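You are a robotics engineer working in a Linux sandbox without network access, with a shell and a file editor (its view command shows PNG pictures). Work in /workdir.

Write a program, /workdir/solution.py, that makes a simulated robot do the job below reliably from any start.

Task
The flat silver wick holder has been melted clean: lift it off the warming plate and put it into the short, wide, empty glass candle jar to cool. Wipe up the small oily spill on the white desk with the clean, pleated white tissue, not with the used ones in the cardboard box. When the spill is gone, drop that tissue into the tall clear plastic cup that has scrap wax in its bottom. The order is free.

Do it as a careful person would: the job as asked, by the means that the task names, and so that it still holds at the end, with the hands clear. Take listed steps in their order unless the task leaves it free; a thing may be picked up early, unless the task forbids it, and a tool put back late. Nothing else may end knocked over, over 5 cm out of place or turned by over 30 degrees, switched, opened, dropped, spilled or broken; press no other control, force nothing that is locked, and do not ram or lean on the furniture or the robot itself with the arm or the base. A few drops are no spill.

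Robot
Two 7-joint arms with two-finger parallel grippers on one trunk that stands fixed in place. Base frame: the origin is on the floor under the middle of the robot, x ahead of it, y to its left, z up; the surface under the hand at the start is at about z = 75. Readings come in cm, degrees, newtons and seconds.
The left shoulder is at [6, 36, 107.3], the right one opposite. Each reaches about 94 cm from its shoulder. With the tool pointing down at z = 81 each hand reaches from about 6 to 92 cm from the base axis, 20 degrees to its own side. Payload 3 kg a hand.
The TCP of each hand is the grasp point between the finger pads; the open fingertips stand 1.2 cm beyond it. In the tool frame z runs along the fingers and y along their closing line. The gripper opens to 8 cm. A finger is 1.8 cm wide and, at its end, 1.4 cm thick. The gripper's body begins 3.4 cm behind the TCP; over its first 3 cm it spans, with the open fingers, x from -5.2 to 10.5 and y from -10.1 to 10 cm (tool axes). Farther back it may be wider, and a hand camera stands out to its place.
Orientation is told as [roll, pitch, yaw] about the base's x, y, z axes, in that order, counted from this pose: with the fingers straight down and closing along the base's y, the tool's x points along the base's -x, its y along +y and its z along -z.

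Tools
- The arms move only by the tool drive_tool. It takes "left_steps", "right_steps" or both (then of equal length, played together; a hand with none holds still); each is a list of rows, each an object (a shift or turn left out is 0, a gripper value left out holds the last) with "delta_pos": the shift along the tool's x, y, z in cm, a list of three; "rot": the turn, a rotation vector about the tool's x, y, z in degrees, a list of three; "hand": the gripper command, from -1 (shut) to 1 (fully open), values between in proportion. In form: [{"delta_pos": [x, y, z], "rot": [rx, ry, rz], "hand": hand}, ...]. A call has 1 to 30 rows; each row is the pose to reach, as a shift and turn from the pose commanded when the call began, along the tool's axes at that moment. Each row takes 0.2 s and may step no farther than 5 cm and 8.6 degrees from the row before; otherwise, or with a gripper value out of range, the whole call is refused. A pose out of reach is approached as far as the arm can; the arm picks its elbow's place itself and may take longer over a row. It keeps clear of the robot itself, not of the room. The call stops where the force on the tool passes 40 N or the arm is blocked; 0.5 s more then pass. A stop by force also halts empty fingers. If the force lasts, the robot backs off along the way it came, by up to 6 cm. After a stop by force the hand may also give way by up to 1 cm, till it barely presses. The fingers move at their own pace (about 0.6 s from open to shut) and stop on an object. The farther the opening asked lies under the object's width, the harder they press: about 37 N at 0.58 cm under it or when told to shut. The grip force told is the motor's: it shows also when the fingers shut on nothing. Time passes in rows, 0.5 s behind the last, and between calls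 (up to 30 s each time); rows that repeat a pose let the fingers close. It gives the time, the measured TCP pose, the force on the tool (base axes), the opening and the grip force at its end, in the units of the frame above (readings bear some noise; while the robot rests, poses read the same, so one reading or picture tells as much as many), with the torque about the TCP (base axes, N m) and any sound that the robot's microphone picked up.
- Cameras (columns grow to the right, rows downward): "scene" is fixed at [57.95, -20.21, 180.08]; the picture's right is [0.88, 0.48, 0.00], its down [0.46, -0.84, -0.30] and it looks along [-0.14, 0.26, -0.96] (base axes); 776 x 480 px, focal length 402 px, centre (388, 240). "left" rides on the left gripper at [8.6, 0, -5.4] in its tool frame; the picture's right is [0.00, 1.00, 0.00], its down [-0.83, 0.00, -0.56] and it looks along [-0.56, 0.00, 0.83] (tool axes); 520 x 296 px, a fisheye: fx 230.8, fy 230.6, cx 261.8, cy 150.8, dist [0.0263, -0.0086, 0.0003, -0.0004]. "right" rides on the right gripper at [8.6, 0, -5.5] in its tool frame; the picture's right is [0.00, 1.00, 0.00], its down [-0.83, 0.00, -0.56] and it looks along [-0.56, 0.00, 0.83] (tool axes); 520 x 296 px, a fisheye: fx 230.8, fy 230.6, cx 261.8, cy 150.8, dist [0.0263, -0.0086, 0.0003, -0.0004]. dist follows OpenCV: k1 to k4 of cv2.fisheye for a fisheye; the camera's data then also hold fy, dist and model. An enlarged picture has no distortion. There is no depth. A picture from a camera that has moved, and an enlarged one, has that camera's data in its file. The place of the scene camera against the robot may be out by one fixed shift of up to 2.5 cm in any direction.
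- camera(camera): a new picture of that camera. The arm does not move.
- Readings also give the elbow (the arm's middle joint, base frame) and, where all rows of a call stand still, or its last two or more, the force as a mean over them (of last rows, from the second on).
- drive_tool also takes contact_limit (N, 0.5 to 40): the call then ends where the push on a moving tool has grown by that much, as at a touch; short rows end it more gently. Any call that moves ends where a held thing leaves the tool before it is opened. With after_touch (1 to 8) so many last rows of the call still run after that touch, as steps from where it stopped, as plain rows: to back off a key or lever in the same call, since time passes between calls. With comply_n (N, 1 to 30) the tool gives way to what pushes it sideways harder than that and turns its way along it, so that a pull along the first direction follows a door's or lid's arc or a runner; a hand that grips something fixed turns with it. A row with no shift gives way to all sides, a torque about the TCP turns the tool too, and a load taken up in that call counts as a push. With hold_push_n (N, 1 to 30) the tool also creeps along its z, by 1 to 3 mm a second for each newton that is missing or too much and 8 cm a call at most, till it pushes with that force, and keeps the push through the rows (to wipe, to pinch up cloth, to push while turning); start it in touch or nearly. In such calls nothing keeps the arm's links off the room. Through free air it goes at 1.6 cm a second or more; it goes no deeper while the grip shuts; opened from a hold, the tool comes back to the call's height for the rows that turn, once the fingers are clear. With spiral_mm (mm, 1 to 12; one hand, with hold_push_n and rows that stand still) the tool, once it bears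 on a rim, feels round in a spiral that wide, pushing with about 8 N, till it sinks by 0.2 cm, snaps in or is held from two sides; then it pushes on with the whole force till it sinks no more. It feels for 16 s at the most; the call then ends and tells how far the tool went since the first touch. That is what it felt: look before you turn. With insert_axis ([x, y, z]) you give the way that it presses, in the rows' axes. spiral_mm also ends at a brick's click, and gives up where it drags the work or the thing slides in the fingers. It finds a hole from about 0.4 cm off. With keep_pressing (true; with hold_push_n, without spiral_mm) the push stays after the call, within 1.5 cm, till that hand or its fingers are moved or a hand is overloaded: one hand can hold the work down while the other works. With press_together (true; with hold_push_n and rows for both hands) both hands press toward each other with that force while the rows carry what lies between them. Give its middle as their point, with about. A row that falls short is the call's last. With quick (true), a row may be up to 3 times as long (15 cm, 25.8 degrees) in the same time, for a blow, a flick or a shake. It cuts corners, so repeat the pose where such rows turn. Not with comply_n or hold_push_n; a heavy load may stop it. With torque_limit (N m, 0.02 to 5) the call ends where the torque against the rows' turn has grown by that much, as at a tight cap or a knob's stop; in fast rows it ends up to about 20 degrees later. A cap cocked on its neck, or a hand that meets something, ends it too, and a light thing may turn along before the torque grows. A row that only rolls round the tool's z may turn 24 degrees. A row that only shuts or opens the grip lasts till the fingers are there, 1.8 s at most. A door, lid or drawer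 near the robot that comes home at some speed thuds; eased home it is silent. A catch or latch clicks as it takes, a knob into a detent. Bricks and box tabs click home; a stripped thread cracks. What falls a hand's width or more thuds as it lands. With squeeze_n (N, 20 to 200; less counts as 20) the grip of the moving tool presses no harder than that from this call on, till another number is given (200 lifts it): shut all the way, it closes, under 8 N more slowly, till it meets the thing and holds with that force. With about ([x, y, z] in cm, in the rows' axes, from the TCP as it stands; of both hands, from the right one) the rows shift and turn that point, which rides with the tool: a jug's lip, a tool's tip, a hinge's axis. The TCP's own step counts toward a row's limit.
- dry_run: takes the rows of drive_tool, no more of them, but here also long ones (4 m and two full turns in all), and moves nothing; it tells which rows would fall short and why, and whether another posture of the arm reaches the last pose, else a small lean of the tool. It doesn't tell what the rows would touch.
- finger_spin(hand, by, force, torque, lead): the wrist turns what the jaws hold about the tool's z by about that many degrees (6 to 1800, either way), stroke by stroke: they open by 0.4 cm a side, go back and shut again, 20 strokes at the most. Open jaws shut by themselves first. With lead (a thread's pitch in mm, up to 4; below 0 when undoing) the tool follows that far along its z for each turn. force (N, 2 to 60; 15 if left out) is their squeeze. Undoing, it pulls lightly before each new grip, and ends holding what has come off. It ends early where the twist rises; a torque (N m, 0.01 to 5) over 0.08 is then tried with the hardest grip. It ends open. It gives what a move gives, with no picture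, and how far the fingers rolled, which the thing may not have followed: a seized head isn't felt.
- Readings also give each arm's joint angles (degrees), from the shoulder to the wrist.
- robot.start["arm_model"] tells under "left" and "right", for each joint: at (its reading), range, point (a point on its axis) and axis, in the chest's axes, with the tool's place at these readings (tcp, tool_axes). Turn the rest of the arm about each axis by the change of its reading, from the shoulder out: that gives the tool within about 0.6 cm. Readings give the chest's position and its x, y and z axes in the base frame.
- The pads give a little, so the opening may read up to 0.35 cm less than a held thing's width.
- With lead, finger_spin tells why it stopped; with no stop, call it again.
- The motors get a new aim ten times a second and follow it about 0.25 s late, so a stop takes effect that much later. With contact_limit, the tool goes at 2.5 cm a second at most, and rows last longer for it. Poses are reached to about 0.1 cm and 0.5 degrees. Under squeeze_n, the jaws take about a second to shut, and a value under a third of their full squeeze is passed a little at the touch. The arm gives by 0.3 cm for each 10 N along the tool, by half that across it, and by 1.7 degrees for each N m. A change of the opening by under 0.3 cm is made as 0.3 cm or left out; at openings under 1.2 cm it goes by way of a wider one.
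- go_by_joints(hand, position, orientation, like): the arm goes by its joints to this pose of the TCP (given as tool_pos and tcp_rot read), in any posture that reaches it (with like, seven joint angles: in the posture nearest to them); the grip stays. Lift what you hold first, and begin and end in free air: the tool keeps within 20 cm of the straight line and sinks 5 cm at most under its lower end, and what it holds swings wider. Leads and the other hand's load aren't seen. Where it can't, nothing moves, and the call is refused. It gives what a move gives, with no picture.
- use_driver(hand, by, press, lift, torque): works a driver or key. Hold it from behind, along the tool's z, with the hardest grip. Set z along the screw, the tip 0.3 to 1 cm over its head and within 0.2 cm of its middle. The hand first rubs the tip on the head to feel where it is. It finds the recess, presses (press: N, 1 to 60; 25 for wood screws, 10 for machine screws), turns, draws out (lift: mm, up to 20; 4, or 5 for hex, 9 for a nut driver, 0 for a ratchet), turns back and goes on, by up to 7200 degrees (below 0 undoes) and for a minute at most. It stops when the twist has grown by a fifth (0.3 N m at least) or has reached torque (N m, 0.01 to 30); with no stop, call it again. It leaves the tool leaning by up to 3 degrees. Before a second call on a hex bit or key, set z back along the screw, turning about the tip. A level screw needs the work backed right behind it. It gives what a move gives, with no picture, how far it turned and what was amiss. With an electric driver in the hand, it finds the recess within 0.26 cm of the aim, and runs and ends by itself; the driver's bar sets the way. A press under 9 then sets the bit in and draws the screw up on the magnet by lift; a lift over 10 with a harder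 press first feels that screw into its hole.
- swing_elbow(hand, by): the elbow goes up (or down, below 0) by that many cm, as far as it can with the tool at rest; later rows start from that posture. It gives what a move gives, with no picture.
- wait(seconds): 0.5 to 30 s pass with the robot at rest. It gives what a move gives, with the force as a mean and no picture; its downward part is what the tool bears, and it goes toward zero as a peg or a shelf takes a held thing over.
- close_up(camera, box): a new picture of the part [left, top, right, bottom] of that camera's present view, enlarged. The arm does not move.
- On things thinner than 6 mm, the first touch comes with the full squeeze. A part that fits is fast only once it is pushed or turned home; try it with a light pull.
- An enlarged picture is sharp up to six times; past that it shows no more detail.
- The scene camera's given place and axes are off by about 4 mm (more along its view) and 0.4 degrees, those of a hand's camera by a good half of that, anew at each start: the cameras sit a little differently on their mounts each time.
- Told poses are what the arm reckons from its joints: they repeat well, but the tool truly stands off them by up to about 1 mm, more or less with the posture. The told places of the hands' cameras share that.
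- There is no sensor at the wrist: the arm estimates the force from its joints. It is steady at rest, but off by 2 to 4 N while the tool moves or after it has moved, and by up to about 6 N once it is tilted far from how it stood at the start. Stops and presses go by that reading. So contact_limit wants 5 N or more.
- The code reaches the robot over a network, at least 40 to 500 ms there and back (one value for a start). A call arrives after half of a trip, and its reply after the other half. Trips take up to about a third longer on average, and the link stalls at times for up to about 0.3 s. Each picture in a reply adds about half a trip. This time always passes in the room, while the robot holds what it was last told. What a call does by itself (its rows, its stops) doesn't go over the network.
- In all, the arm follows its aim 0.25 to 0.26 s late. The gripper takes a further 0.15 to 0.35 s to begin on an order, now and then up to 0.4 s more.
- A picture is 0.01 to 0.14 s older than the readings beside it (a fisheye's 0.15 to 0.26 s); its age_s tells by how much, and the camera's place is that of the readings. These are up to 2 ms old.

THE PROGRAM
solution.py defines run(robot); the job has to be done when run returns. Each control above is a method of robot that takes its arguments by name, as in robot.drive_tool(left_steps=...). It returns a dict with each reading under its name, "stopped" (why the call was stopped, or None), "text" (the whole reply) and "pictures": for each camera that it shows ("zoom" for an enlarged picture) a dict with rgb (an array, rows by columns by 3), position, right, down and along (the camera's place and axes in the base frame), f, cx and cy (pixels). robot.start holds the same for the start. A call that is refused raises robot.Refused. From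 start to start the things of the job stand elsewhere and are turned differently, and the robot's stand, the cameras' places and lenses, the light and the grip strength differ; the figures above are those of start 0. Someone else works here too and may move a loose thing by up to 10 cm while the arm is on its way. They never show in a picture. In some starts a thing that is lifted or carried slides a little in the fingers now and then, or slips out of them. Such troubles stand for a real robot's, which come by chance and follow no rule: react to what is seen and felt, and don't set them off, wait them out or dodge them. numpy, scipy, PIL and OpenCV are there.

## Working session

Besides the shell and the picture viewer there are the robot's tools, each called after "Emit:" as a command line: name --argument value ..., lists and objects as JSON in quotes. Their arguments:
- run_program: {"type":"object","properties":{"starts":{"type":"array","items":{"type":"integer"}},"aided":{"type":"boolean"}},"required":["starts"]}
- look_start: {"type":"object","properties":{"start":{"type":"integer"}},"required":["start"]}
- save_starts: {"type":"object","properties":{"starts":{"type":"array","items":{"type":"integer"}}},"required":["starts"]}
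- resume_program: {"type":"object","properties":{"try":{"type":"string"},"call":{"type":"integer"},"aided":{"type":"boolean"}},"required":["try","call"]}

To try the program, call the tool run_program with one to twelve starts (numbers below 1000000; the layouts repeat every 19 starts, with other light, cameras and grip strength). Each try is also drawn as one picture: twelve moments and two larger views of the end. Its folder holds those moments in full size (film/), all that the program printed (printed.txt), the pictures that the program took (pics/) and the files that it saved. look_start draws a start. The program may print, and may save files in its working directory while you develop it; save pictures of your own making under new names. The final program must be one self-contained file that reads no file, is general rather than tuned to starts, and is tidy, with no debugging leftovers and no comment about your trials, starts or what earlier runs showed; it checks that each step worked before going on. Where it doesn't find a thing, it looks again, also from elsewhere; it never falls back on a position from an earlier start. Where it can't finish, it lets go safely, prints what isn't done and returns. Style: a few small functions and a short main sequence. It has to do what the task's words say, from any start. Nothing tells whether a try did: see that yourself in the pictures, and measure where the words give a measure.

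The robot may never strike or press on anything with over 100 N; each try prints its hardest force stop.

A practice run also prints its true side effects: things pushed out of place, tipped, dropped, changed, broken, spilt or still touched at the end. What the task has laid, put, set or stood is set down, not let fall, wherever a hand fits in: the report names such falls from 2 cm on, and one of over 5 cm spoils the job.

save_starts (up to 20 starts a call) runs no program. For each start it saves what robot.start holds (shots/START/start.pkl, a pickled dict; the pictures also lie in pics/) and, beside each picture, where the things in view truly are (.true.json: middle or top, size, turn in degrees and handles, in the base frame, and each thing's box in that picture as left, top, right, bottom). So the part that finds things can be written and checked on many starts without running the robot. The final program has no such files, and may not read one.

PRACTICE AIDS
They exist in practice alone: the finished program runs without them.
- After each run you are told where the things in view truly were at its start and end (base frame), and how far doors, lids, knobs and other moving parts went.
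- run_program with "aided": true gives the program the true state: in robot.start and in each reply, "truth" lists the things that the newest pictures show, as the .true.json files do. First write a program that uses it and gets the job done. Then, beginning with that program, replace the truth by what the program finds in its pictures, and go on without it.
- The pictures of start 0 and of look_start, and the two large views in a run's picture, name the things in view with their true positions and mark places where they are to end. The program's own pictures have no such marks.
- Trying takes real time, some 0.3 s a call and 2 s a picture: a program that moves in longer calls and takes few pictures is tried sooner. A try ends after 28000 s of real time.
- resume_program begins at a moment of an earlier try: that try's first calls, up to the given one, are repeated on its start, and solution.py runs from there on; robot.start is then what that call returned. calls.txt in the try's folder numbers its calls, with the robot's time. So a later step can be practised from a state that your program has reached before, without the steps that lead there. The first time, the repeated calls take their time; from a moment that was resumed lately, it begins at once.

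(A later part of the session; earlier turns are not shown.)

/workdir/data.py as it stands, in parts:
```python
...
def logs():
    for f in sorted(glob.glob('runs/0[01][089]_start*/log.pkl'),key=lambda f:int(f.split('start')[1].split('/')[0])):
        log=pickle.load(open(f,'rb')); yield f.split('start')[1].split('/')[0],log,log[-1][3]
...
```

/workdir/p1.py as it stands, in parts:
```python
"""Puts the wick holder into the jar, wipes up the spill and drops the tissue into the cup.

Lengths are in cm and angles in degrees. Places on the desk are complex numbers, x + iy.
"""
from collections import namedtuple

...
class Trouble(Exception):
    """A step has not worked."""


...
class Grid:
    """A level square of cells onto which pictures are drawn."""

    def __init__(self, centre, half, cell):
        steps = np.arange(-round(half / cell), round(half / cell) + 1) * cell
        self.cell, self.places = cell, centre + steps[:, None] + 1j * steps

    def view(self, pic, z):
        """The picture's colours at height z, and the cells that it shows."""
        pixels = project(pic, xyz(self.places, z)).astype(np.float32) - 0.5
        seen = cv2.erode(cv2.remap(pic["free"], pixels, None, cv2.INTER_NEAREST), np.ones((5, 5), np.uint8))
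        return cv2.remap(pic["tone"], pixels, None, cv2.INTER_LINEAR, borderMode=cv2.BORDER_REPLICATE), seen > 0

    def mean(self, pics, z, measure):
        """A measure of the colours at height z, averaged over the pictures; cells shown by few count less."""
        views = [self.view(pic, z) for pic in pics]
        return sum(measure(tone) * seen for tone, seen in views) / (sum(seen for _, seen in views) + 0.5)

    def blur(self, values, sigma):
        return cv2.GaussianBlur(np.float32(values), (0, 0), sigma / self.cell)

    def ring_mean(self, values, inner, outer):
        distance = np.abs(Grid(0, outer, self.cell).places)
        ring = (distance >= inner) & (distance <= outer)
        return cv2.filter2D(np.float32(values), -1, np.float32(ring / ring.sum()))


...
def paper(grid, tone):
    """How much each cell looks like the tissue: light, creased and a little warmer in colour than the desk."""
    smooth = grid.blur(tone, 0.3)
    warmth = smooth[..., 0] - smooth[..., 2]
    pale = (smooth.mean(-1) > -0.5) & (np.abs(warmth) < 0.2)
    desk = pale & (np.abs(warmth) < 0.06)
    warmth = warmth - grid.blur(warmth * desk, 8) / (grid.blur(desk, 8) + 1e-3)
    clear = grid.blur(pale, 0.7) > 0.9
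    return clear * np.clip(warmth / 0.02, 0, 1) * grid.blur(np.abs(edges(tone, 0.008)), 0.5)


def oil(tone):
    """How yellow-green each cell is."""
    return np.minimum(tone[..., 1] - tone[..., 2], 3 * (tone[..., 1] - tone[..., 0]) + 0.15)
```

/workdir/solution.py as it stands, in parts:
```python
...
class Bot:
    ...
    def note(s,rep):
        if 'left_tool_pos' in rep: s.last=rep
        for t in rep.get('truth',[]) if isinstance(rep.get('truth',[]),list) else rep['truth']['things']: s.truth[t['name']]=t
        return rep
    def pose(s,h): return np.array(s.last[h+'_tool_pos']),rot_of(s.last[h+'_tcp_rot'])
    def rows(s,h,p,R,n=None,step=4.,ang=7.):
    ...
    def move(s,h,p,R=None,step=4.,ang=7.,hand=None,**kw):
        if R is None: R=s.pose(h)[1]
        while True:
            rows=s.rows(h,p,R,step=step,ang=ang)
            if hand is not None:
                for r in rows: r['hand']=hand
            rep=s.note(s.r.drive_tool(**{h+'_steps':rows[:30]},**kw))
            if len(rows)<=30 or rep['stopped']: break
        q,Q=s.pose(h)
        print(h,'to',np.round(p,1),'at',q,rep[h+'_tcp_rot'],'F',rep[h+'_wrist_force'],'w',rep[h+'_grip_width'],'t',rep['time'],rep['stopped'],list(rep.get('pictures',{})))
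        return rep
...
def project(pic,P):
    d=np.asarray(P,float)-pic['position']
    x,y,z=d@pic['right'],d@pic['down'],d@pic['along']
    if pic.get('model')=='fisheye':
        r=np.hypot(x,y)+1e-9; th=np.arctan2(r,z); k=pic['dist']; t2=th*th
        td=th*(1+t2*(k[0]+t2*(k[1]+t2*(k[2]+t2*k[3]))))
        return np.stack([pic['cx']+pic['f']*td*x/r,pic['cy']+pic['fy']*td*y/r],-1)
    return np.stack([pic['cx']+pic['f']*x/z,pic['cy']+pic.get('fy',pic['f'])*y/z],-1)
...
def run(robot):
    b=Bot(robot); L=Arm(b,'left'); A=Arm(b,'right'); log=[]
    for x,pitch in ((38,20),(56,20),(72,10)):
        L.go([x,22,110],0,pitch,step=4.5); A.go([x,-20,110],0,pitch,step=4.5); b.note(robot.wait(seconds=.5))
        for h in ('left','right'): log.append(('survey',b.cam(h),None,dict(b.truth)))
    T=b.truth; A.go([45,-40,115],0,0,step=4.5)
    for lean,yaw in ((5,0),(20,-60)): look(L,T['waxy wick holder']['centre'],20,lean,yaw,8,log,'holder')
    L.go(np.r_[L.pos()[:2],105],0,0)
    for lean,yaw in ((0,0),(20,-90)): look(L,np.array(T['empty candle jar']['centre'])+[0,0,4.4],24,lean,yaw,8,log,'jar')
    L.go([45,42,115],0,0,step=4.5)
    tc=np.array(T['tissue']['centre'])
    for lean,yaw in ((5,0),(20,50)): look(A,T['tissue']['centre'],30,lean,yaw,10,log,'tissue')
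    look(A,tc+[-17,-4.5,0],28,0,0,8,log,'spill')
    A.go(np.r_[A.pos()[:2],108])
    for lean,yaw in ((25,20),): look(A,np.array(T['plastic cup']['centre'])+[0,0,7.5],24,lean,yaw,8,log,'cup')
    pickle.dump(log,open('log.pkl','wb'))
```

View /workdir/viz/m.png

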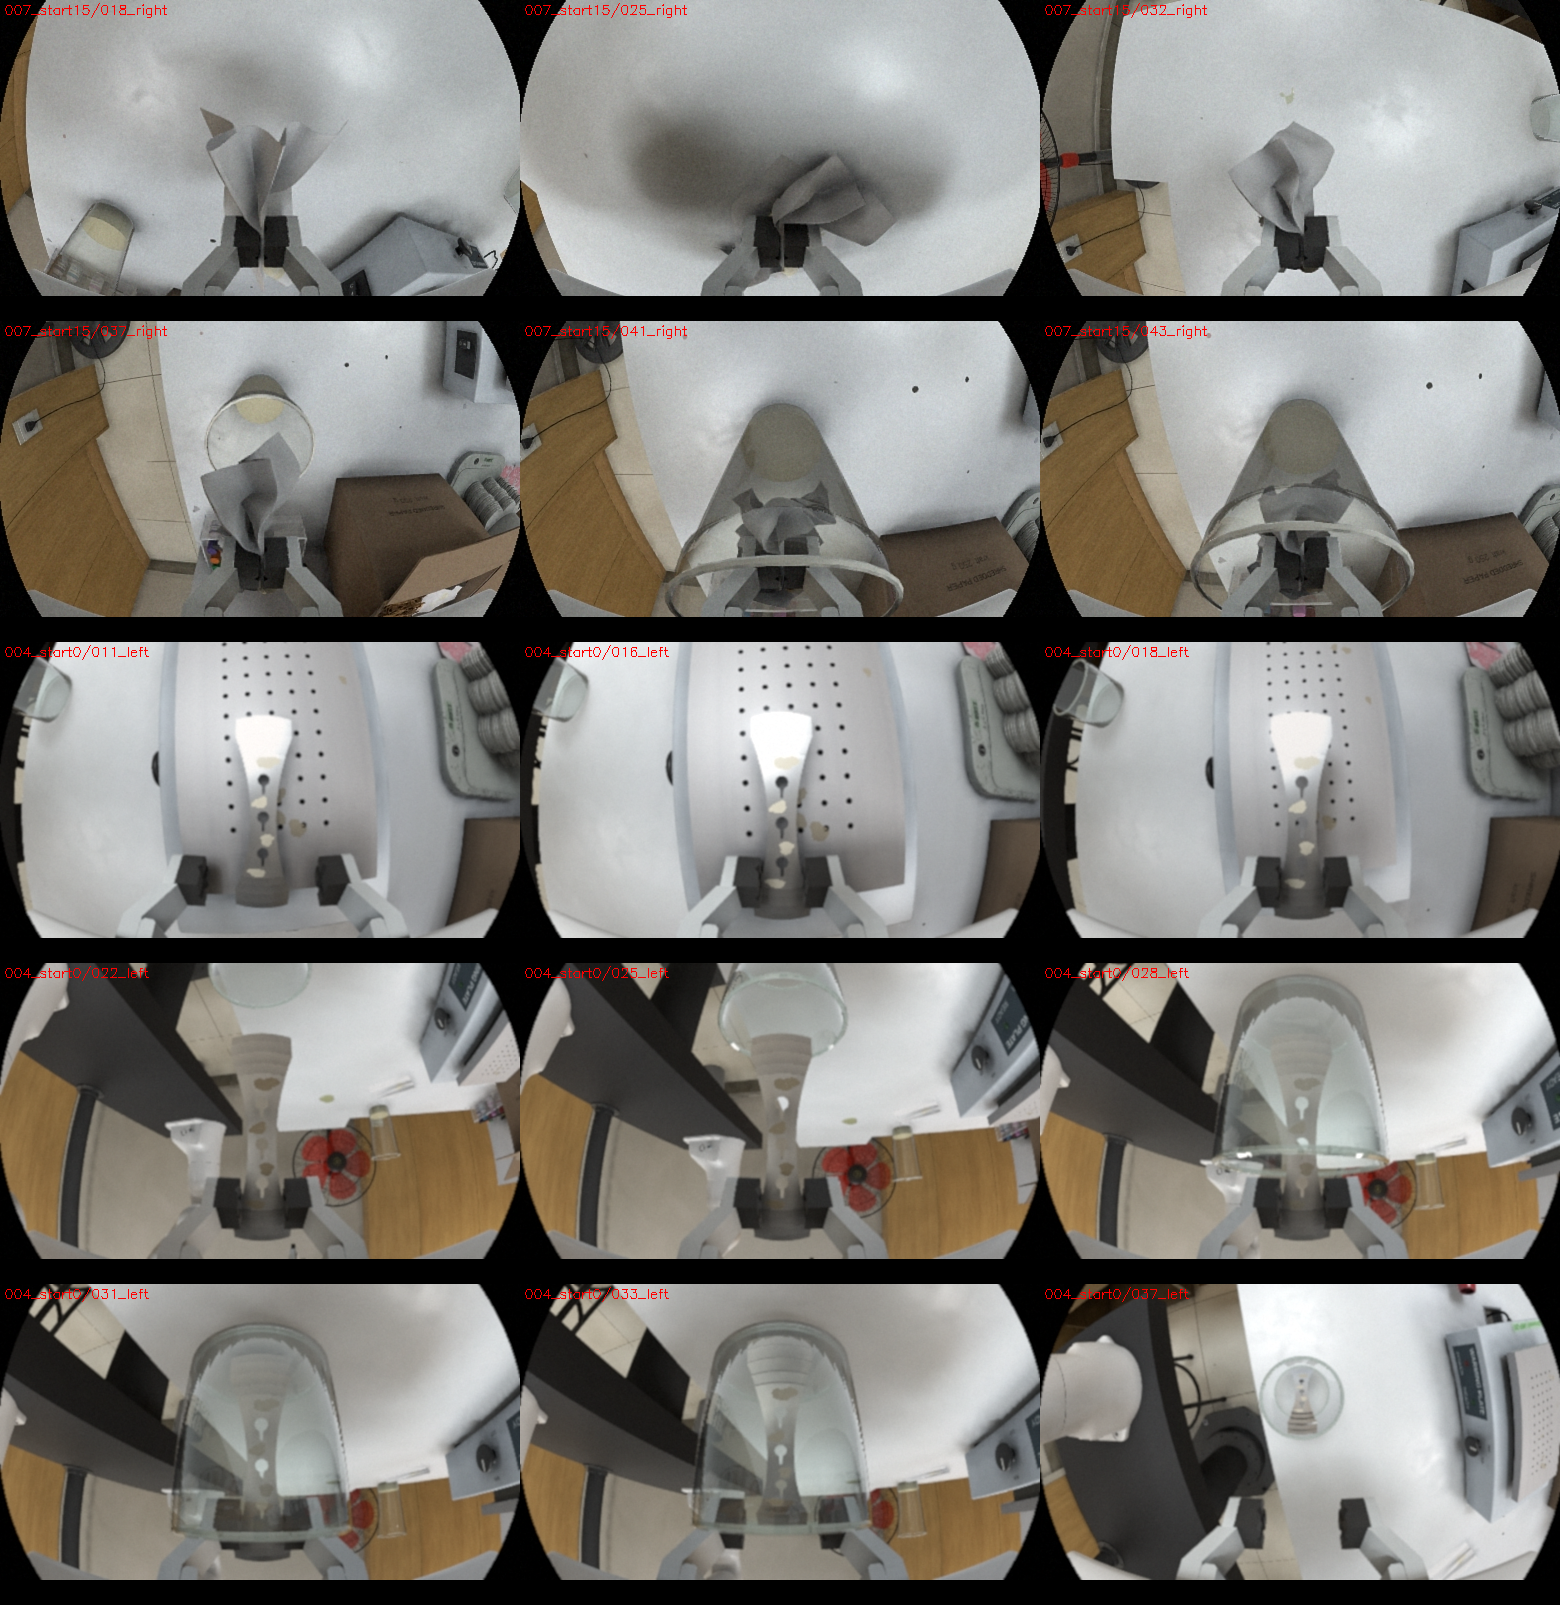

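```bash
cd /workdir && cat > main.py <<'E'
"""Puts the wick holder into the jar, wipes up the spill and drops the tissue into the cup.

Lengths are in cm and angles in degrees. A place in the plan view is a complex number, x + iy.
A pose of a hand is [x, y, z, yaw, pitch]; a pitch above 0 raises the side with the camera.
"""
from collections import namedtuple

import cv2
import numpy as np
from scipy.spatial.transform import Rotation

DESK, JAR_FLOOR, JAR_RIM, WAX, CUP_RIM, HOUSING, PLATE_TOP, FLAP = 75.0, 75.7, 83.8, 77.5, 90.0, 83.0, 86.2, 97.4
WORK_CENTRE, WORK_HALF = 62 + 5j, 48
ATTEMPTS = 6

Found = namedtuple("Found", "place angle score z", defaults=[DESK])


class Trouble(Exception):
    """A step has not worked."""


def unit(angle):
    return np.exp(1j * np.radians(angle))


def xyz(place, z):
    return np.stack(np.broadcast_arrays(np.real(place), np.imag(place), z), -1)


def rotation(yaw, pitch):
    return Rotation.from_euler("xyz", [0, pitch, yaw], degrees=True).as_matrix()


# ---------------------------------------------------------------- pictures

def project(pic, points):
    """The pixels of a hand's fisheye picture on which points fall."""
    ray = points - pic["position"]
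    x, y = ray @ pic["right"], ray @ pic["down"]
    r = np.hypot(x, y) + 1e-9
    angle = np.arctan2(r, ray @ pic["along"])
    scale = angle * np.polyval([*pic["dist"][::-1], 1], angle ** 2) / r
    return np.stack([pic["cx"] + pic["f"] * x * scale, pic["cy"] + pic["fy"] * y * scale], -1)


def prepare(pic, opening):
    """Adds to a picture its log colours, taken against the desk's white, and the part that is free of the hand."""
    row, column = np.indices(pic["rgb"].shape[:2])
    x, y = np.abs(column - pic["cx"]) / pic["f"], (row - pic["cy"]) / pic["f"]
    fingers = (y > 0.22) & (x > 0.047 * opening - 0.04) & (x < 0.06 * opening + y - 0.09)
    free = (np.hypot(x, y) < 1.08) & (y < 0.62 - 0.2 * x) & ~fingers
    tone = np.log(pic["rgb"] + np.float32(12))
    bright = tone[free & (tone.mean(-1) >= np.median(tone[free].mean(-1)))]
    tint = np.ptp(bright, axis=1)
    return dict(pic, tone=tone - np.median(bright[tint <= max(0.2, tint.min())], 0), free=np.uint8(free))


def without(pic, things):
    """The picture with the parts blanked that these sets of points cover."""
    free = pic["free"].copy()
    for points in things:
        cv2.fillConvexPoly(free, cv2.convexHull(np.int32(project(pic, points))), 0)
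    return dict(pic, free=free)


def relative(pic, origin, axes):
    """The picture with its camera told in another frame."""
    return dict(pic, position=(pic["position"] - origin) @ axes, **{k: pic[k] @ axes for k in ("right", "down", "along")})


class Grid:
    """A level square of cells onto which pictures are drawn."""

    def __init__(self, centre, half, cell):
        steps = np.arange(-round(half / cell), round(half / cell) + 1) * cell
        self.centre, self.cell, self.places = centre, cell, centre + steps[:, None] + 1j * steps

    def view(self, pic, z):
        """The picture's colours at height z, and the cells that it shows."""
        pixels = np.float32(project(pic, xyz(self.places, z)) - 0.5)
        seen = cv2.erode(cv2.remap(pic["free"], pixels, None, cv2.INTER_NEAREST), np.ones((5, 5), np.uint8))
        return cv2.remap(pic["tone"], pixels, None, cv2.INTER_LINEAR, borderMode=cv2.BORDER_REPLICATE), seen > 0

    def mean(self, pics, z, measure):
        """A measure of the colours at height z, averaged over the pictures; cells that few show count less."""
        views = [self.view(pic, z) for pic in pics]
        return sum(measure(tone) * seen for tone, seen in views) / (sum(seen for _, seen in views) + 0.5)

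    def blur(self, values, sigma):
        return cv2.GaussianBlur(np.float32(values), (0, 0), sigma / self.cell)

    def ring_mean(self, values, inner, outer):
        distance = np.abs(Grid(0, outer, self.cell).places)
        ring = (distance >= inner) & (distance <= outer)
        return cv2.filter2D(np.float32(values), -1, np.float32(ring / ring.sum()))

    def best(self, scores, within=np.inf):
        scores = np.where(np.abs(self.places - self.centre) <= within, scores, -1)
        return Found(self.places.flat[scores.argmax()], 0, scores.max())


def edges(tone, soft=0.01):
    """Edges as complex numbers: twice the angle of the normal, and a size that levels off at 1."""
    smooth = cv2.GaussianBlur(tone, (0, 0), 0.8)
    squared = (((cv2.Sobel(smooth, -1, 0, 1) + 1j * cv2.Sobel(smooth, -1, 1, 0)) / 8) ** 2).mean(-1)
    return squared / (np.abs(squared) + soft ** 2)


# ---------------------------------------------------------------- things with a known outline

def outline(*lines):
    """Points along polylines, each with the edge that is to be seen there."""
    parts = []
    for line in lines:
        for a, b in zip(line[:-1], line[1:]):
            n = max(1, round(abs(b - a) / 0.1))
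            parts.append([a + (b - a) * (np.arange(n) + 0.5) / n, np.full(n, -((b - a) / abs(b - a)) ** 2)])
    return np.hstack(parts)


def circle(radius, centre=0, corners=40):
    return centre + radius * unit(np.linspace(0, 360, corners + 1))


def rectangle(length, width):
    return (length * np.array([1, -1, -1, 1, 1]) + 1j * width * np.array([1, 1, -1, -1, 1])) / 2


def mirrored(*quarter):
    quarter = np.array(quarter)
    return quarter, -quarter, quarter.conj(), -quarter.conj()


# A shape is a list of (height, outline, weight); the holder's heights count from what it lies on.
JAR = [(JAR_RIM, outline(circle(3.9)), 2), (DESK + 0.2, outline(circle(3.7)), 1)]
CUP = [(CUP_RIM, outline(circle(4.15)), 2), (WAX, outline(circle(3.15)), 1)]
PLATE = [(PLATE_TOP, outline(rectangle(20.3, 10.8)), 2), (HOUSING, outline(rectangle(28.2, 15.8)), 1)]
BOX = [(FLAP, outline(rectangle(8.3, 22.6)), 2), (DESK, outline([4.2 - 11.4j, 4.2 + 11.4j]), 1)]
HOLDER = [(0.8, outline(*mirrored(0.66j, 0.8 + 0.69j, 1.6 + 0.78j, 2.4 + 0.92j, 3.15 + 1.12j)), 3),
          (0.25, outline(*mirrored(3.15 + 1.12j, 4.15 + 1.45j, 5 + 1.45j, 5.17 + 0.75j, 5.25)), 3),
          (0.8, outline(*(circle(0.29, along, 9) for along in (-1.85, 0, 1.85))), 2)]
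HOLDER_END = 5.25


def agreement(field, line, angle, cell):
    """For each cell: how well a field of edges agrees with an outline that is turned by angle and laid there."""
    spots, normals = line[0] * unit(angle) / cell, line[1] * unit(2 * angle) / line.shape[1]
    reach = int(np.abs(spots).max()) + 2
    kernel = np.zeros((2 * reach + 1,) * 2, complex)
    for corner in (0, 1, 1j, 1 + 1j):
        cells = np.floor(spots.real) + 1j * np.floor(spots.imag) + corner
        share = (1 - np.abs((spots - cells).real)) * (1 - np.abs((spots - cells).imag))
        np.add.at(kernel, (reach + np.int32(cells.real), reach + np.int32(cells.imag)), normals * share)
    return sum(cv2.filter2D(np.float32(part(field)), -1, np.float32(part(kernel)), borderType=cv2.BORDER_CONSTANT)
               for part in (np.real, np.imag))


def match(shape, pics, near, within, cell, angles=(0,), base=0.0, soft=0.01):
    """Where, and how turned, a shape fits the pictures best within a distance of a place."""
    grid = Grid(near, within + max(np.abs(line[0]).max() for _, line, _ in shape) + 1, cell)
    total = sum(weight for _, _, weight in shape)
    parts = [(grid.mean(pics, base + z, lambda tone: edges(tone, soft)) * weight / total, line) for z, line, weight in shape]
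    fits = (grid.best(sum(agreement(field, line, angle, cell) for field, line in parts), within)._replace(angle=angle, z=base)
            for angle in angles)
    return max(fits, key=lambda found: found.score)


def find_holder(pic, near, within, supports):
    """The holder as it lies on one of these heights."""
    return max((match(HOLDER, [pic], near, within, 0.1, range(0, 180, 3), z, 0.015) for z in supports),
               key=lambda found: found.score)


def fit_holder(pic, origin, axes, within):
    """The holder as it lies along the x axis of a frame."""
    return match(HOLDER, [relative(pic, origin, axes)], 0, within, 0.1, range(-9, 10, 3), soft=0.015)


# ---------------------------------------------------------------- things without one

def paper(grid, tone):
    """How much each cell looks like the tissue: light, creased and a little warmer in colour than the desk."""
    smooth = grid.blur(tone, 0.3)
    warmth = smooth[..., 0] - smooth[..., 2]
    pale = (smooth.mean(-1) > -0.5) & (np.abs(warmth) < 0.2)
    desk = pale & (np.abs(warmth) < 0.06)
    warmth = warmth - grid.blur(warmth * desk, 8) / (grid.blur(desk, 8) + 1e-3)
    return (grid.blur(pale, 0.7) > 0.9) * np.clip(warmth / 0.02, 0, 1) * grid.blur(np.abs(edges(tone, 0.008)), 0.5)


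def find_tissue(pics, near, within, on_desk):
    """The middle of the tissue, and the direction of its pleats."""
    grid = Grid(near, within + 10, 0.25)
    likeness = grid.mean(pics, DESK + 0.5, lambda tone: paper(grid, tone)) * on_desk(grid.places)
    found = grid.best(grid.ring_mean(likeness, 0, 5) - grid.ring_mean(likeness, 8, 10), within)
    creases = grid.mean(pics, DESK + 0.5, edges)[np.abs(grid.places - found.place) < 4].sum()
    return found._replace(angle=np.degrees(np.angle(-creases)) / 2)


def oil(tone):
    """How yellow-green each cell is."""
    return np.minimum(tone[..., 1] - tone[..., 2], 3 * (tone[..., 1] - tone[..., 0]) + 0.15)


def find_spill(pics):
    """A yellow-green patch with bare desk all round it."""
    grid = Grid(WORK_CENTRE, WORK_HALF, 0.3)
    tinted = grid.mean(pics, DESK, lambda tone: np.ptp(tone, axis=-1))
    return grid.best(grid.ring_mean(grid.mean(pics, DESK, oil), 0, 1.2) - 2 * grid.ring_mean(tinted, 4, 6))


def oily_cells(pic, place):
    """The places around the spill's middle that show oil."""
    grid = Grid(place, 8, 0.1)
    tone, seen = grid.view(pic, DESK)
    close = np.abs(grid.places - place)
    if seen[close < 3].mean() < 0.95:
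        raise Trouble("the place of the spill is hidden")
    amount = grid.blur(oil(tone), 0.15)
    return grid.places[seen & (close < 5) & (amount > np.median(amount[seen]) + 0.045)]


def wax_colour(pic, cup):
    """How yellow the bottom of the cup looks from above."""
    grid = Grid(cup, 3, 0.1)
    tone, seen = grid.view(pic, WAX)
    return (tone[..., :2].mean(-1) - tone[..., 2])[np.abs(grid.places - cup) < 2.5].mean()


# ---------------------------------------------------------------- the desk and what stands on it

def solid(found, plan, top):
    """Points on the walls and the top of an upright thing with this plan view."""
    rim = outline(plan)[0][::10]
    places = found.place + unit(found.angle) * np.r_[rim, rim * 0.7, rim * 0.35]
    return np.vstack([xyz(places, z) for z in np.arange(top, DESK - 3, -4).clip(DESK)])


class Room:
    """What was last seen where."""

    def __init__(self, pics):
        self.plate = match(PLATE, pics, WORK_CENTRE, WORK_HALF, 0.4, range(0, 180, 3))
        self.box = match(BOX, pics, WORK_CENTRE, WORK_HALF, 0.4, range(-90, 90, 3))
        self.jar = match(JAR, pics, WORK_CENTRE, WORK_HALF, 0.25)
        self.cup = match(CUP, pics, WORK_CENTRE, WORK_HALF, 0.25)
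        self.map_desk(pics)
        pics = [self.bare(pic) for pic in pics]
        self.tissue = find_tissue(pics, WORK_CENTRE, WORK_HALF, self.on_desk)
        self.spill = find_spill(pics)

    def map_desk(self, pics):
        """Finds the white desk's border, and the dark things that lie within it."""
        grid = Grid(WORK_CENTRE, WORK_HALF + 15, 0.5)
        white = grid.mean(pics, DESK, lambda tone: (tone.mean(-1) > -0.55) & (np.ptp(grid.blur(tone, 0.5), axis=-1) < 0.1))
        _, labels, sizes, _ = cv2.connectedComponentsWithStats(np.uint8(grid.blur(white, 1) > 0.4))
        desk = grid.places[labels == 1 + sizes[1:, cv2.CC_STAT_AREA].argmax()]
        corners = cv2.convexHull(np.float32(xyz(desk, 0)[:, :2]))[:, 0]
        self.border = corners[:, 0] + 1j * corners[:, 1]
        dark = grid.mean(pics, DESK + 3, lambda tone: tone.mean(-1) < -0.7) > 0.5
        self.clutter = xyz(grid.places[dark & self.on_desk(grid.places, 3)][::3], DESK + 6.5)

    def on_desk(self, places, margin=1.0):
        sides = zip(self.border, np.roll(self.border, -1))
        return np.all([((places - a) * abs(b - a) / (b - a)).imag > margin for a, b in sides], 0)

    def solids(self):
        return dict(jar=solid(self.jar, circle(4.2), JAR_RIM), cup=solid(self.cup, circle(4.3), CUP_RIM),
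                    plate=np.vstack([solid(self.plate, rectangle(21.5, 12), PLATE_TOP),
                                     solid(self.plate, rectangle(29.5, 18.5), HOUSING)]),
                    box=solid(self.box, np.r_[rectangle(26, 23) + 8.7], FLAP))

    def bare(self, pic):
        """The picture without the things that stand on the desk."""
        return without(pic, self.solids().values())

    def update(self, pic):
        """Follows the jar and the cup, where a picture shows them elsewhere."""
        for name, shape in (("jar", JAR), ("cup", CUP)):
            seen = match(shape, [pic], getattr(self, name).place, 12, 0.2)
            if seen.score > 0.36:
                setattr(self, name, seen)

    def clearance(self, boxes, poses, ignore=None):
        """The least distance between the things and boxes that ride with a tool through these poses."""
        points = np.vstack([self.clutter] + [p for name, p in self.solids().items() if name != ignore])
        least = np.inf
        for pose in poses:
            local = (points - pose[:3]) @ tool_axes(pose)
            for low, high in boxes:
                outside = np.maximum(low - local, local - high).clip(0)
                least = min(least, np.linalg.norm(outside, axis=1).min())
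        return least


# ---------------------------------------------------------------- the hands

CAMERA, CAMERA_LEAN = (8.6, 0, -5.4), 34
FINGER_CORNER = (-0.9, 0, 1.2)
# Boxes in the tool's frame, from their low to their high corner.
HAND_BOXES = [((-2.6, -10.4, -15.5), (2.6, 10.4, -3.4)), ((-5.2, -4, -8), (0, 4, -4.3)), ((0, -3.5, -10.5), (11, 3.5, -4.5)),
              ((-5, -5, -16), (5, 5, -9)), ((-11, -11, -28), (11, 11, -16))]
LOAD_BOXES = {None: [], "holder": [((-3, -1.5, -1), (2, 1.5, 3)), ((1, -1.5, 2), (6, 1.5, 6.5))],
              "tissue": [((-4, -4, 0), (4, 4, 5))]}


def tool_axes(pose):
    return rotation(pose[3], pose[4]) * [-1, 1, -1]


def pose_with(point, at, yaw, pitch):
    """The pose that brings a point of the tool to a point of the room."""
    pose = np.array([0, 0, 0, yaw, pitch], float)
    pose[:3] = at - tool_axes(pose) @ point
    return pose


def pose_to_see(target, distance, lean, yaw, above=0):
    """The pose whose camera sees a point at a lean from the vertical, by an angle above the picture's middle."""
    return pose_with(CAMERA, target + distance * rotation(yaw, -lean)[:, 2], yaw, CAMERA_LEAN - lean - above)


def raised(pose, by):
    return pose + [0, 0, by, 0, 0]


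def along(corners, step, turn):
    """Poses from the first corner through the others, no farther apart than a step and a turn."""
    poses = []
    for a, b in zip(corners[:-1], corners[1:]):
        count = int(np.ceil(max(np.linalg.norm((b - a)[:3]) / step, np.linalg.norm((b - a)[3:]) / turn)))
        poses += [a + (b - a) * (k + 1) / count for k in range(count)]
    return poses or [corners[-1]]


class Hand:
    def __init__(self, robot, side, yaws, rest):
        self.robot, self.side, self.yaws, self.rest = robot, side, yaws, np.array(rest, float)
        self.pose, self.load, self.taken_at = np.zeros(5), None, None
        self.note(robot.start)

    def note(self, reply):
        angles = reply[self.side + "_tcp_rot"]
        yaw = self.pose[3] + (angles[2] - self.pose[3] + 180) % 360 - 180
        self.pose = np.r_[reply[self.side + "_tool_pos"], yaw, angles[1]]
        self.axes = Rotation.from_euler("xyz", angles, degrees=True).as_matrix() * [-1, 1, -1]
        self.width = reply[self.side + "_grip_width"]
        return reply

    def place(self):
        return complex(*self.pose[:2])

    def boxes(self):
        return np.array(HAND_BOXES + LOAD_BOXES[self.load])

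    def yaws_from(self, liked, step=15):
        """The yaws that the wrist can take, beginning at the one liked best."""
        return sorted(range(self.yaws[0], self.yaws[1] + 1, step), key=lambda yaw: abs(yaw - liked))

    def steps(self, poses):
        turns = [Rotation.from_matrix(self.axes.T @ tool_axes(pose)).as_rotvec(degrees=True) for pose in poses]
        return {self.side + "_steps": [dict(delta_pos=((pose - self.pose)[:3] @ self.axes).tolist(), rot=turn.tolist())
                                       for pose, turn in zip(poses, turns)]}

    def reaches(self, corners):
        poses = along([self.pose, *corners], 30, 45)
        return len(poses) <= 30 and "every row is in reach" in self.robot.dry_run(**self.steps(poses))["text"]

    def drive(self, poses, **options):
        """Runs through the poses, and tells why it stopped if it did."""
        for first in range(0, len(poses), 24):
            stopped = self.note(self.robot.drive_tool(**self.steps(poses[first:first + 24]), **options))["stopped"]
            if stopped:
                self.check_load()
                return stopped
        self.check_load()

    def move(self, *corners, step=None):
        stopped = self.drive(along([self.pose, *corners], step or (3 if self.load else 4.5), 6 if self.load else 7))
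        if stopped or np.linalg.norm((self.pose - corners[-1])[:3]) > 1.5:
            raise Trouble(f"the {self.side} hand did not get there ({stopped or 'out of reach'})")

    def lower(self, pose, step):
        """Goes gently to a pose, and tells whether it touched something on the way."""
        return bool(self.drive(along([self.pose, pose], step, 2), contact_limit=6))

    def grip(self, width, **options):
        self.note(self.robot.drive_tool(**{self.side + "_steps": [dict(hand=width / 4 - 1)]}, **options))

    def take(self, name, **options):
        self.grip(0, **options)
        self.load, self.taken_at = name, self.pose
        self.check_load()

    def release(self, width):
        self.load = None
        self.grip(width)

    def check_load(self):
        if self.load and self.width < {"holder": 1.0, "tissue": 0.06}[self.load]:
            name, self.load = self.load, None
            raise Trouble(f"the {name} is not in the fingers")

    def picture(self):
        self.robot.wait(seconds=0.5)
        return prepare(self.note(self.robot.camera(camera=self.side))["pictures"][self.side], self.width)


# ---------------------------------------------------------------- the job

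class Job:
    def __init__(self, robot):
        self.robot, self.room, self.surveys = robot, None, 0
        self.left = Hand(robot, "left", (-225, 60), (45, 48, 115, 0, 0))
        self.right = Hand(robot, "right", (-60, 180), (45, -48, 115, 0, 0))
        self.holder = self.spill = self.held = None

    def survey(self):
        """Looks over the desk with both hands, each time from slightly different places."""
        shift, yaw = [(0, 0), (4, 20), (-4, -20)][self.surveys % 3]
        self.surveys += 1
        pics = []
        for x, pitch in ((38, 20), (56, 20), (70, 15), (72, -15)):
            for hand, y in ((self.left, 22), (self.right, -20)):
                hand.move(raised(hand.pose, max(0, 108 - hand.pose[2])), np.array([x + shift, y, 110, yaw, pitch]))
                pics.append(hand.picture())
        self.room = Room(pics)

    def route(self, hand, goal):
        """The corners of a way up, across above everything, and down."""
        for height in range(100 if hand.load else 96, 125, 4):
            height = max(height, min(hand.pose[2], goal[2]))
            start, end = (raised(pose, max(0, height - pose[2])) for pose in (hand.pose, goal))
            if self.room.clearance(hand.boxes(), along([start, end], 4, 15)) > 2.5:
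                break
        return [start, end, goal]

    def travel(self, hand, goal):
        hand.move(*self.route(hand, goal))

    def choose(self, hand, options, ignore=None, wanted=2.5):
        """Of several ways to do something, each a list of poses, the first that is clear of things and in reach."""
        tight = []
        for poses in options:
            swept = along([raised(poses[0], 15), *poses], 2.5, 10)
            room = self.room.clearance(hand.boxes(), swept, ignore)
            if room < wanted:
                tight.append((room, poses))
            elif hand.reaches(self.route(hand, poses[0]) + poses[1:]):
                return poses
        for room, poses in sorted(tight, key=lambda option: -option[0]):
            if room > 0.4 and hand.reaches(self.route(hand, poses[0]) + poses[1:]):
                return poses
        raise Trouble(f"the {hand.side} hand has no clear way")

    def look(self, hand, target, distance, yaw, lean=0, above=0):
        """A picture of a point, from as near to the given side as the hand can get."""
        options = ([pose_to_see(target, distance + back, lean + more, turned, above)]
                   for back, more in ((0, 0), (4, 20), (10, 35)) for turned in hand.yaws_from(yaw, 30))
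        self.travel(hand, self.choose(hand, options)[0])
        pic = hand.picture()
        self.room.update(pic)
        return pic

    def seek(self, hand, name, target, distance, find, enough):
        """Looks for a thing where it should be, from one side after another."""
        yaw = hand.pose[3]
        for turn, lean in ((0, 0), (60, 15), (-60, 15)):
            found = find(self.look(hand, target, distance, yaw + turn, lean, 20 if hand.load else 0))
            if found.score > enough:
                return found
        self.room = None
        raise Trouble(f"the {name} is not to be seen")

    def close_in(self, hand, name, found, find, enough, plan, heights):
        """Comes down over a thing in stages, with a new look at each, and begins anew if it has been moved."""
        for _ in range(3):
            pose = plan(found, None)
            self.travel(hand, raised(pose, heights[0]))
            for height in heights:
                if height != heights[0]:
                    hand.move(raised(pose, height), step=2)
                pic = hand.picture()
                self.room.update(pic)
                before, found = found, find(pic, found.place)
                if found.score < enough:
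                    raise Trouble(f"the {name} is no longer where it was")
                if abs(found.place - before.place) > 1.5:
                    break
                pose = plan(found, pose[3:])
            else:
                hand.move(raised(pose, heights[-1]), step=2)
                return found, pose
        raise Trouble(f"the {name} keeps moving")

    def touch_down(self, hand, pose, early=0.7):
        """Feels for the surface on which the hand or its load is to stand at this pose."""
        hand.lower(raised(pose, early + 0.3), 0.5)
        if not hand.lower(raised(pose, -1.2), 0.15) or hand.pose[2] > pose[2] + early:
            raise Trouble("the surface is not at the height expected")

    # ------------------------------------------------------------ the wick holder

    def pick_holder(self):
        hand, plate = self.left, self.room.plate
        near = plate.place if self.holder is None else self.holder
        supports = [PLATE_TOP] if self.holder is None else [PLATE_TOP, DESK]
        found = self.seek(hand, "wick holder", xyz(near, min(supports)), 25, lambda pic: find_holder(pic, near, 13, supports), 0.28)

        def plan(seen, turned):
            liked = -90 if turned is None else turned[0]
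            yaws = sorted((seen.angle + k * 180 for k in (-2, -1, 0)), key=lambda yaw: abs(yaw - liked))
            options = [[pose_with(FINGER_CORNER, xyz(seen.place + 2.8 * unit(yaw), seen.z), yaw, 35)]
                       for yaw in yaws if hand.yaws[0] - 10 <= yaw <= hand.yaws[1] + 10]
            return self.choose(hand, options, wanted=1.5)[0] if turned is None else options[0][0]

        hand.grip(5)
        support = [found.z]
        found, pose = self.close_in(hand, "wick holder", found, lambda pic, place: find_holder(pic, place, 11, support), 0.25, plan, (9, 2.5))
        self.holder = found.place
        self.touch_down(hand, pose)
        hand.move(raised(hand.pose, 0.1))
        hand.take("holder", squeeze_n=30)
        self.held = (xyz(found.place, found.z) - hand.pose[:3]) @ hand.axes, 0
        hand.move(raised(hand.pose, 4), step=1)
        self.see_held_holder(hand.picture())

    def see_held_holder(self, pic):
        """Measures how the holder sits in the fingers: returns its free end in the tool's frame, and its droop."""
        hand, fits = self.left, []
        for droop in range(-20, 41, 5):
            swing = rotation(0, -droop)
            axes = swing @ rotation(0, -35) * [1, 1, -1]
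            origin = FINGER_CORNER + swing @ (self.held[0] - FINGER_CORNER)
            fit = fit_holder(pic, hand.pose[:3] + hand.axes @ origin, hand.axes @ axes, 2.5)
            fits.append((fit.score, droop, origin + axes @ xyz(fit.place + HOLDER_END * unit(fit.angle), 0)))
        score, droop, end = max(fits, key=lambda fit: fit[0])
        return end, droop

    def place_holder(self):
        hand = self.left
        end, droop = np.array([5.6, 0, 5.95]), 0
        find = lambda pic, place: match(JAR, [pic], place, 12, 0.1)

        def plan(jar, turned):
            options = [[pose_with(end, xyz(jar.place - 2 * unit(yaw), JAR_FLOOR + 0.3), yaw, droop - 35)]
                       for yaw in (hand.yaws_from(hand.pose[3]) if turned is None else turned[:1])]
            return self.choose(hand, options, "jar")[0] if turned is None else options[0][0]

        self.room.jar, pose = self.close_in(hand, "jar", self.room.jar, find, 0.18, plan, (11,))
        self.see_held_holder(hand.picture())
        self.touch_down(hand, pose, 1.5)
        hand.release(3.4)
        hand.move(hand.pose + np.r_[xyz(-unit(pose[3]), 6), 0, 0], step=1)
        return pose[3]

    def cool_holder(self):
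        hand = self.left
        self.travel(self.right, self.right.rest)
        if not hand.load:
            near = self.room.jar.place
            self.room.jar = self.seek(hand, "jar", xyz(near, 80), 28, lambda pic: match(JAR, [pic], near, 12, 0.1), 0.3)
            self.pick_holder()
        yaw = self.place_holder()
        self.look(hand, xyz(self.room.jar.place, 80), 24, yaw)

    # ------------------------------------------------------------ the tissue

    def pick_tissue(self):
        hand, near = self.right, self.room.tissue.place
        find = lambda pic, place: find_tissue([self.room.bare(pic)], place, 12, self.room.on_desk)
        found = self.seek(hand, "tissue", xyz(near, DESK), 32, lambda pic: find(pic, near), 0.18)

        def plan(seen, turned):
            yaws = sorted(hand.yaws_from(0, 5), key=lambda yaw: abs((yaw - seen.angle + 90) % 180 - 90))
            options = [[pose_with((0, 0, 1.2), xyz(seen.place, DESK), yaw, 0)] for yaw in (yaws if turned is None else turned[:1])]
            return self.choose(hand, options)[0] if turned is None else options[0][0]

        hand.grip(6)
        self.room.tissue, pose = self.close_in(hand, "tissue", found, find, 0.12, plan, (12, 4))
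        self.touch_down(hand, pose, 1.0)
        hand.take("tissue")
        hand.move(raised(hand.pose, 8), step=1)

    def wipe(self, cells):
        """Sets the tissue down beside the oil and rubs over it, lane by lane."""
        hand = self.right

        def strokes(yaw, heading):
            local = cells / unit(heading)
            ends = np.array([local.real.min() - 2, local.real.max() + 2])
            lanes = np.linspace(local.imag.min() - 0.5, local.imag.max() + 0.5, int(np.ptp(local.imag)) + 3)
            lanes = np.roll(lanes, -(len(lanes) // 2))
            path = np.r_[ends[0] - 3.5 + 1j * lanes[0], np.ravel([ends[::(-1) ** k] + 1j * lane for k, lane in enumerate(lanes)])]
            return [pose_with((0, 0, 1.2), xyz(place, DESK), yaw, 0) for place in path * unit(heading)]

        poses = self.choose(hand, (strokes(yaw, yaw + back) for yaw in hand.yaws_from(hand.pose[3]) for back in (180, 0)))
        self.travel(hand, raised(poses[0], 6))
        self.touch_down(hand, poses[0], 1.5)
        path = along(poses, 1.0, 5)
        for first in range(0, len(path), 24):
            stopped = hand.drive([np.r_[pose[:2], hand.pose[2], pose[3:]] for pose in path[first:first + 24]], hold_push_n=5)
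            if stopped:
                raise Trouble(f"the wiping was stopped ({stopped})")
        hand.move(raised(hand.pose, 8), step=1)

    def wipe_spill(self):
        hand = self.right
        self.travel(self.left, self.left.rest)
        self.spill = self.spill or self.room.spill
        if not hand.load:
            self.pick_tissue()
        for _ in range(6):
            cells = oily_cells(self.look(hand, xyz(self.spill.place, DESK), 26, hand.pose[3], 0, 24), self.spill.place)
            if len(cells) < 3:
                return
            self.wipe(cells)
        raise Trouble("there is still oil on the desk")

    def bin_tissue(self):
        hand = self.right
        if not hand.load:
            self.pick_tissue()
        find = lambda pic, place: match(CUP, [pic], place, 12, 0.1)

        def plan(cup, turned):
            choices = [(yaw, pitch) for pitch in (0, -10, -20) for yaw in hand.yaws_from(15)] if turned is None else [turned]
            options = [[pose_with((0, 0, 1.2), xyz(cup.place, CUP_RIM - 3.5 - pitch / 20), yaw, pitch)] for yaw, pitch in choices]
            return self.choose(hand, options, "cup")[0] if turned is None else options[0][0]

        self.room.cup, pose = self.close_in(hand, "cup", self.room.cup, find, 0.2, plan, (12,))
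        if hand.lower(pose, 0.5):
            raise Trouble("the tissue met something on its way into the cup")
        hand.move(raised(pose, 1.1), step=0.5)
        hand.release(1.8)
        self.robot.wait(seconds=1)
        hand.move(raised(pose, 12), step=1.5)
        hand.picture()
        self.look(hand, xyz(self.room.cup.place, CUP_RIM), 18, pose[3])

    # ------------------------------------------------------------ the sequence

    def attempt(self, step):
        """Tries a step until it has worked, and tells whether it has."""
        for _ in range(ATTEMPTS):
            try:
                if self.room is None:
                    self.survey()
                step()
                return True
            except (Trouble, self.robot.Refused) as trouble:
                print("Trying again:", trouble)
        return False

    def withdraw(self):
        for hand in (self.left, self.right):
            self.travel(hand, hand.rest)


def run(robot):
    job = Job(robot)
    cooled = job.attempt(job.cool_holder)
    wiped = job.attempt(job.wipe_spill)
    binned = wiped and job.attempt(job.bin_tissue)
    job.attempt(job.withdraw)
    for done, what in ((cooled, "the wick holder is not in the jar"), (wiped, "the spill is not wiped up"),
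                       (binned, "the tissue is not in the cup")):
        if not done:
            print("Not done:", what)
E
cat > devtail.py <<'E'


# ================= dev logging only
import pickle as _pk, sys as _sys, time as _time
_LOG = []; _T = {}; _NAMES = dict(holder='waxy wick holder', jar='empty candle jar', cup='plastic cup', tissue='tissue', plate='warming plate', box='front box flap')
_F = open('log.txt', 'w')
def _say(*a):
    print(*a, file=_F, flush=True)
def _chain():
    f = _sys._getframe(2); out = []
    while f:
        if f.f_code.co_name in Job.__dict__ and f.f_code.co_name not in ('attempt', '__init__'): out.append(f.f_code.co_name)
        f = f.f_back
    return '/'.join(out[::-1])
class _Spy:
    def __init__(s, r): s._r = r; s.start = r.start; s.Refused = r.Refused; s.n = 0; s.see(r.start)
    def see(s, rep):
        for t in rep.get('truth') or []:
            o = _T.get(t['name'])
            if o and t['name'] in _NAMES.values() and np.linalg.norm(np.subtract(o['centre'], t['centre'])) > .4: _say('      moved', t['name'], o['centre'], '->', t['centre'], t.get('yaw'), t.get('tilt'))
            _T[t['name']] = t
    def __getattr__(s, name):
        def call(**kw):
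            rep = getattr(s._r, name)(**kw); s.n += 1; ch = _chain(); s.see(rep)
            if name == 'drive_tool':
                h = 'left' if 'left_steps' in kw else 'right'
                _say(s.n, f"{rep['time']:.0f}s", ch, h, len(kw[h + '_steps']), {k: v for k, v in kw.items() if 'steps' not in k} or '', rep[h + '_tool_pos'], np.round(rep[h + '_tcp_rot']).astype(int), 'w', rep[h + '_grip_width'], rep[h + '_grasp_force'], 'F', np.round(rep[h + '_wrist_force']).astype(int), (rep['stopped'] or '')[:150], [l for l in rep['text'].split('\n') if 'sound' in l or 'thud' in l] or '')
            if name == 'dry_run' and 'every row is in reach' not in rep['text']: _say(s.n, ch, 'dry:', rep['text'][:130].replace('\n', ' '))
            if name == 'camera':
                h = kw['camera']; _say(s.n, 'picture', len(_LOG), ch)
                _LOG.append(dict(n=s.n, chain=ch, side=h, pic=rep['pictures'][h], truth=dict(_T), now=[t['name'] for t in rep.get('truth') or []], pos=rep[h + '_tool_pos'], rot=rep[h + '_tcp_rot'], width=rep[h + '_grip_width']))
            return rep
        return call
def _fmt(v):
    if isinstance(v, Found): return f'({v.place.real:.1f},{v.place.imag:.1f}) a{v.angle:.0f} s{v.score:.2f} z{v.z}'
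    if isinstance(v, np.ndarray) and v.dtype == complex: return f'{len(v)} cells' + (f' at {v.mean():.1f}' if len(v) else '')
    if isinstance(v, tuple): return ' '.join(str(np.round(x, 2)) for x in v)
    return str(v)
def _err(v, key):
    t = _T.get(_NAMES.get(key))
    return f"err {abs(v.place - complex(*t['centre'][:2])):.1f}" if t and isinstance(v, Found) else ''
def _wrap(name, key=None, owner=None):
    fn = getattr(owner, name) if owner else globals().get(name)
    if fn is None: return
    def w(*a, **k):
        v = fn(*a, **k); kk = key
        if name == 'match': kk = 'jar' if a[0] is JAR else 'cup' if a[0] is CUP else 'plate' if a[0] is PLATE else 'box' if a[0] is BOX else None
        if name != 'match' or kk: _say('   ', name, kk or '', _fmt(v), _err(v, kk))
        return v
    setattr(owner, name, w) if owner else globals().__setitem__(name, w)
for _a in (('match',), ('find_holder', 'holder'), ('find_tissue', 'tissue'), ('find_spill',), ('oily_cells',), ('wax_colour',), ('see_held_holder', None, Job)):
    _wrap(*_a)
_run = run
_print = print
def print(*a, **k):
    _print(*a, **k)
    if 'file' not in k: _print('!!!', *a, file=_F, flush=True)
def run(robot):
    try: _run(_Spy(robot))
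    finally: _pk.dump(_LOG, open('log.pkl', 'wb'))
E
cat > dev.sh <<'E'
#!/bin/sh
cat main.py devtail.py > solution.py && python3 -m py_compile solution.py && echo built
E
chmod +x dev.sh; ./dev.sh
cat > t10.py <<'E'
from main import *; from data import logs,pics
import time
for n,log,T in list(logs())[:5]:
    t0=time.time(); r=Room([prepare(p,8) for p in pics(log,'survey')]); print(n,r.plate,r.box,r.jar,r.cup,r.tissue,r.spill,len(r.clutter),np.round(r.border),time.time()-t0,sep='\n  ')
E
python3 t10.py | head -30
```

```text
built
19
  Found(place=np.complex128(68.8+20.6j), angle=99, score=np.float32(0.5617677), z=0.0)
  Found(place=np.complex128(27.6+2.5999999999999996j), angle=0, score=np.float32(0.5038708), z=0.0)
  Found(place=np.complex128(37.5+28j), angle=0, score=np.float32(0.61858606), z=0.0)
  Found(place=np.complex128(63.75-26.25j), angle=0, score=np.float32(0.58685744), z=0.0)
  Found(place=np.complex128(63.75-12.5j), angle=np.float64(37.60177314095515), score=np.float32(0.51299965), z=75.0)
  Found(place=np.complex128(47.3-17.5j), angle=0, score=np.float32(0.12985098), z=75.0)
  1166
  [120.+61.j 120.+64.j 120.+65.j 119.+66.j  94.+68.j  56.+68.j  32.+66.j
  32.+66.j  32.+64.j  30. +0.j  30. -1.j  31.-38.j  32.-43.j  32.-44.j
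  53.-44.j 114.-34.j 120.+56.j]
  4.539475679397583
20
  Found(place=np.complex128(64+20.6j), angle=99, score=np.float32(0.63455045), z=0.0)
  Found(place=np.complex128(87.2+3j), angle=3, score=np.float32(0.47697037), z=0.0)
  Found(place=np.complex128(31.25+24j), angle=0, score=np.float32(0.5911685), z=0.0)
  Found(place=np.complex128(63.75-26.25j), angle=0, score=np.float32(0.5816326), z=0.0)
  Found(place=np.complex128(59-12.5j), angle=np.float64(36.849429236888746), score=np.float32(0.5393389), z=75.0)
  Found(place=np.complex128(42.2-17.8j), angle=0, score=np.float32(0.13065292), z=75.0)
  538
  [106.-14.j  94.+66.j  94.+67.j  88.+68.j  50.+68.j  31.+66.j  28.+66.j
  28.+65.j  27.+62.j  26.+31.j  26.+30.j  26. -6.j  26.-42.j  27.-44.j
  28.-44.j  42.-44.j  46.-44.j  50.-44.j 104.-34.j 104.-34.j 106.-33.j
 106.-26.j]
  4.360427618026733
21
  Found(place=np.complex128(58.8+31j), angle=99, score=np.float32(0.60468847), z=0.0)
  Found(place=np.complex128(82.4+12.600000000000001j), angle=3, score=np.float32(0.56667084), z=0.0)
  Found(place=np.complex128(40.75+39.5j), angle=0, score=np.float32(0.5398782), z=0.0)
  Found(place=np.complex128(77.5-8.25j), angle=0, score=np.float32(0.4093343), z=0.0)
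```

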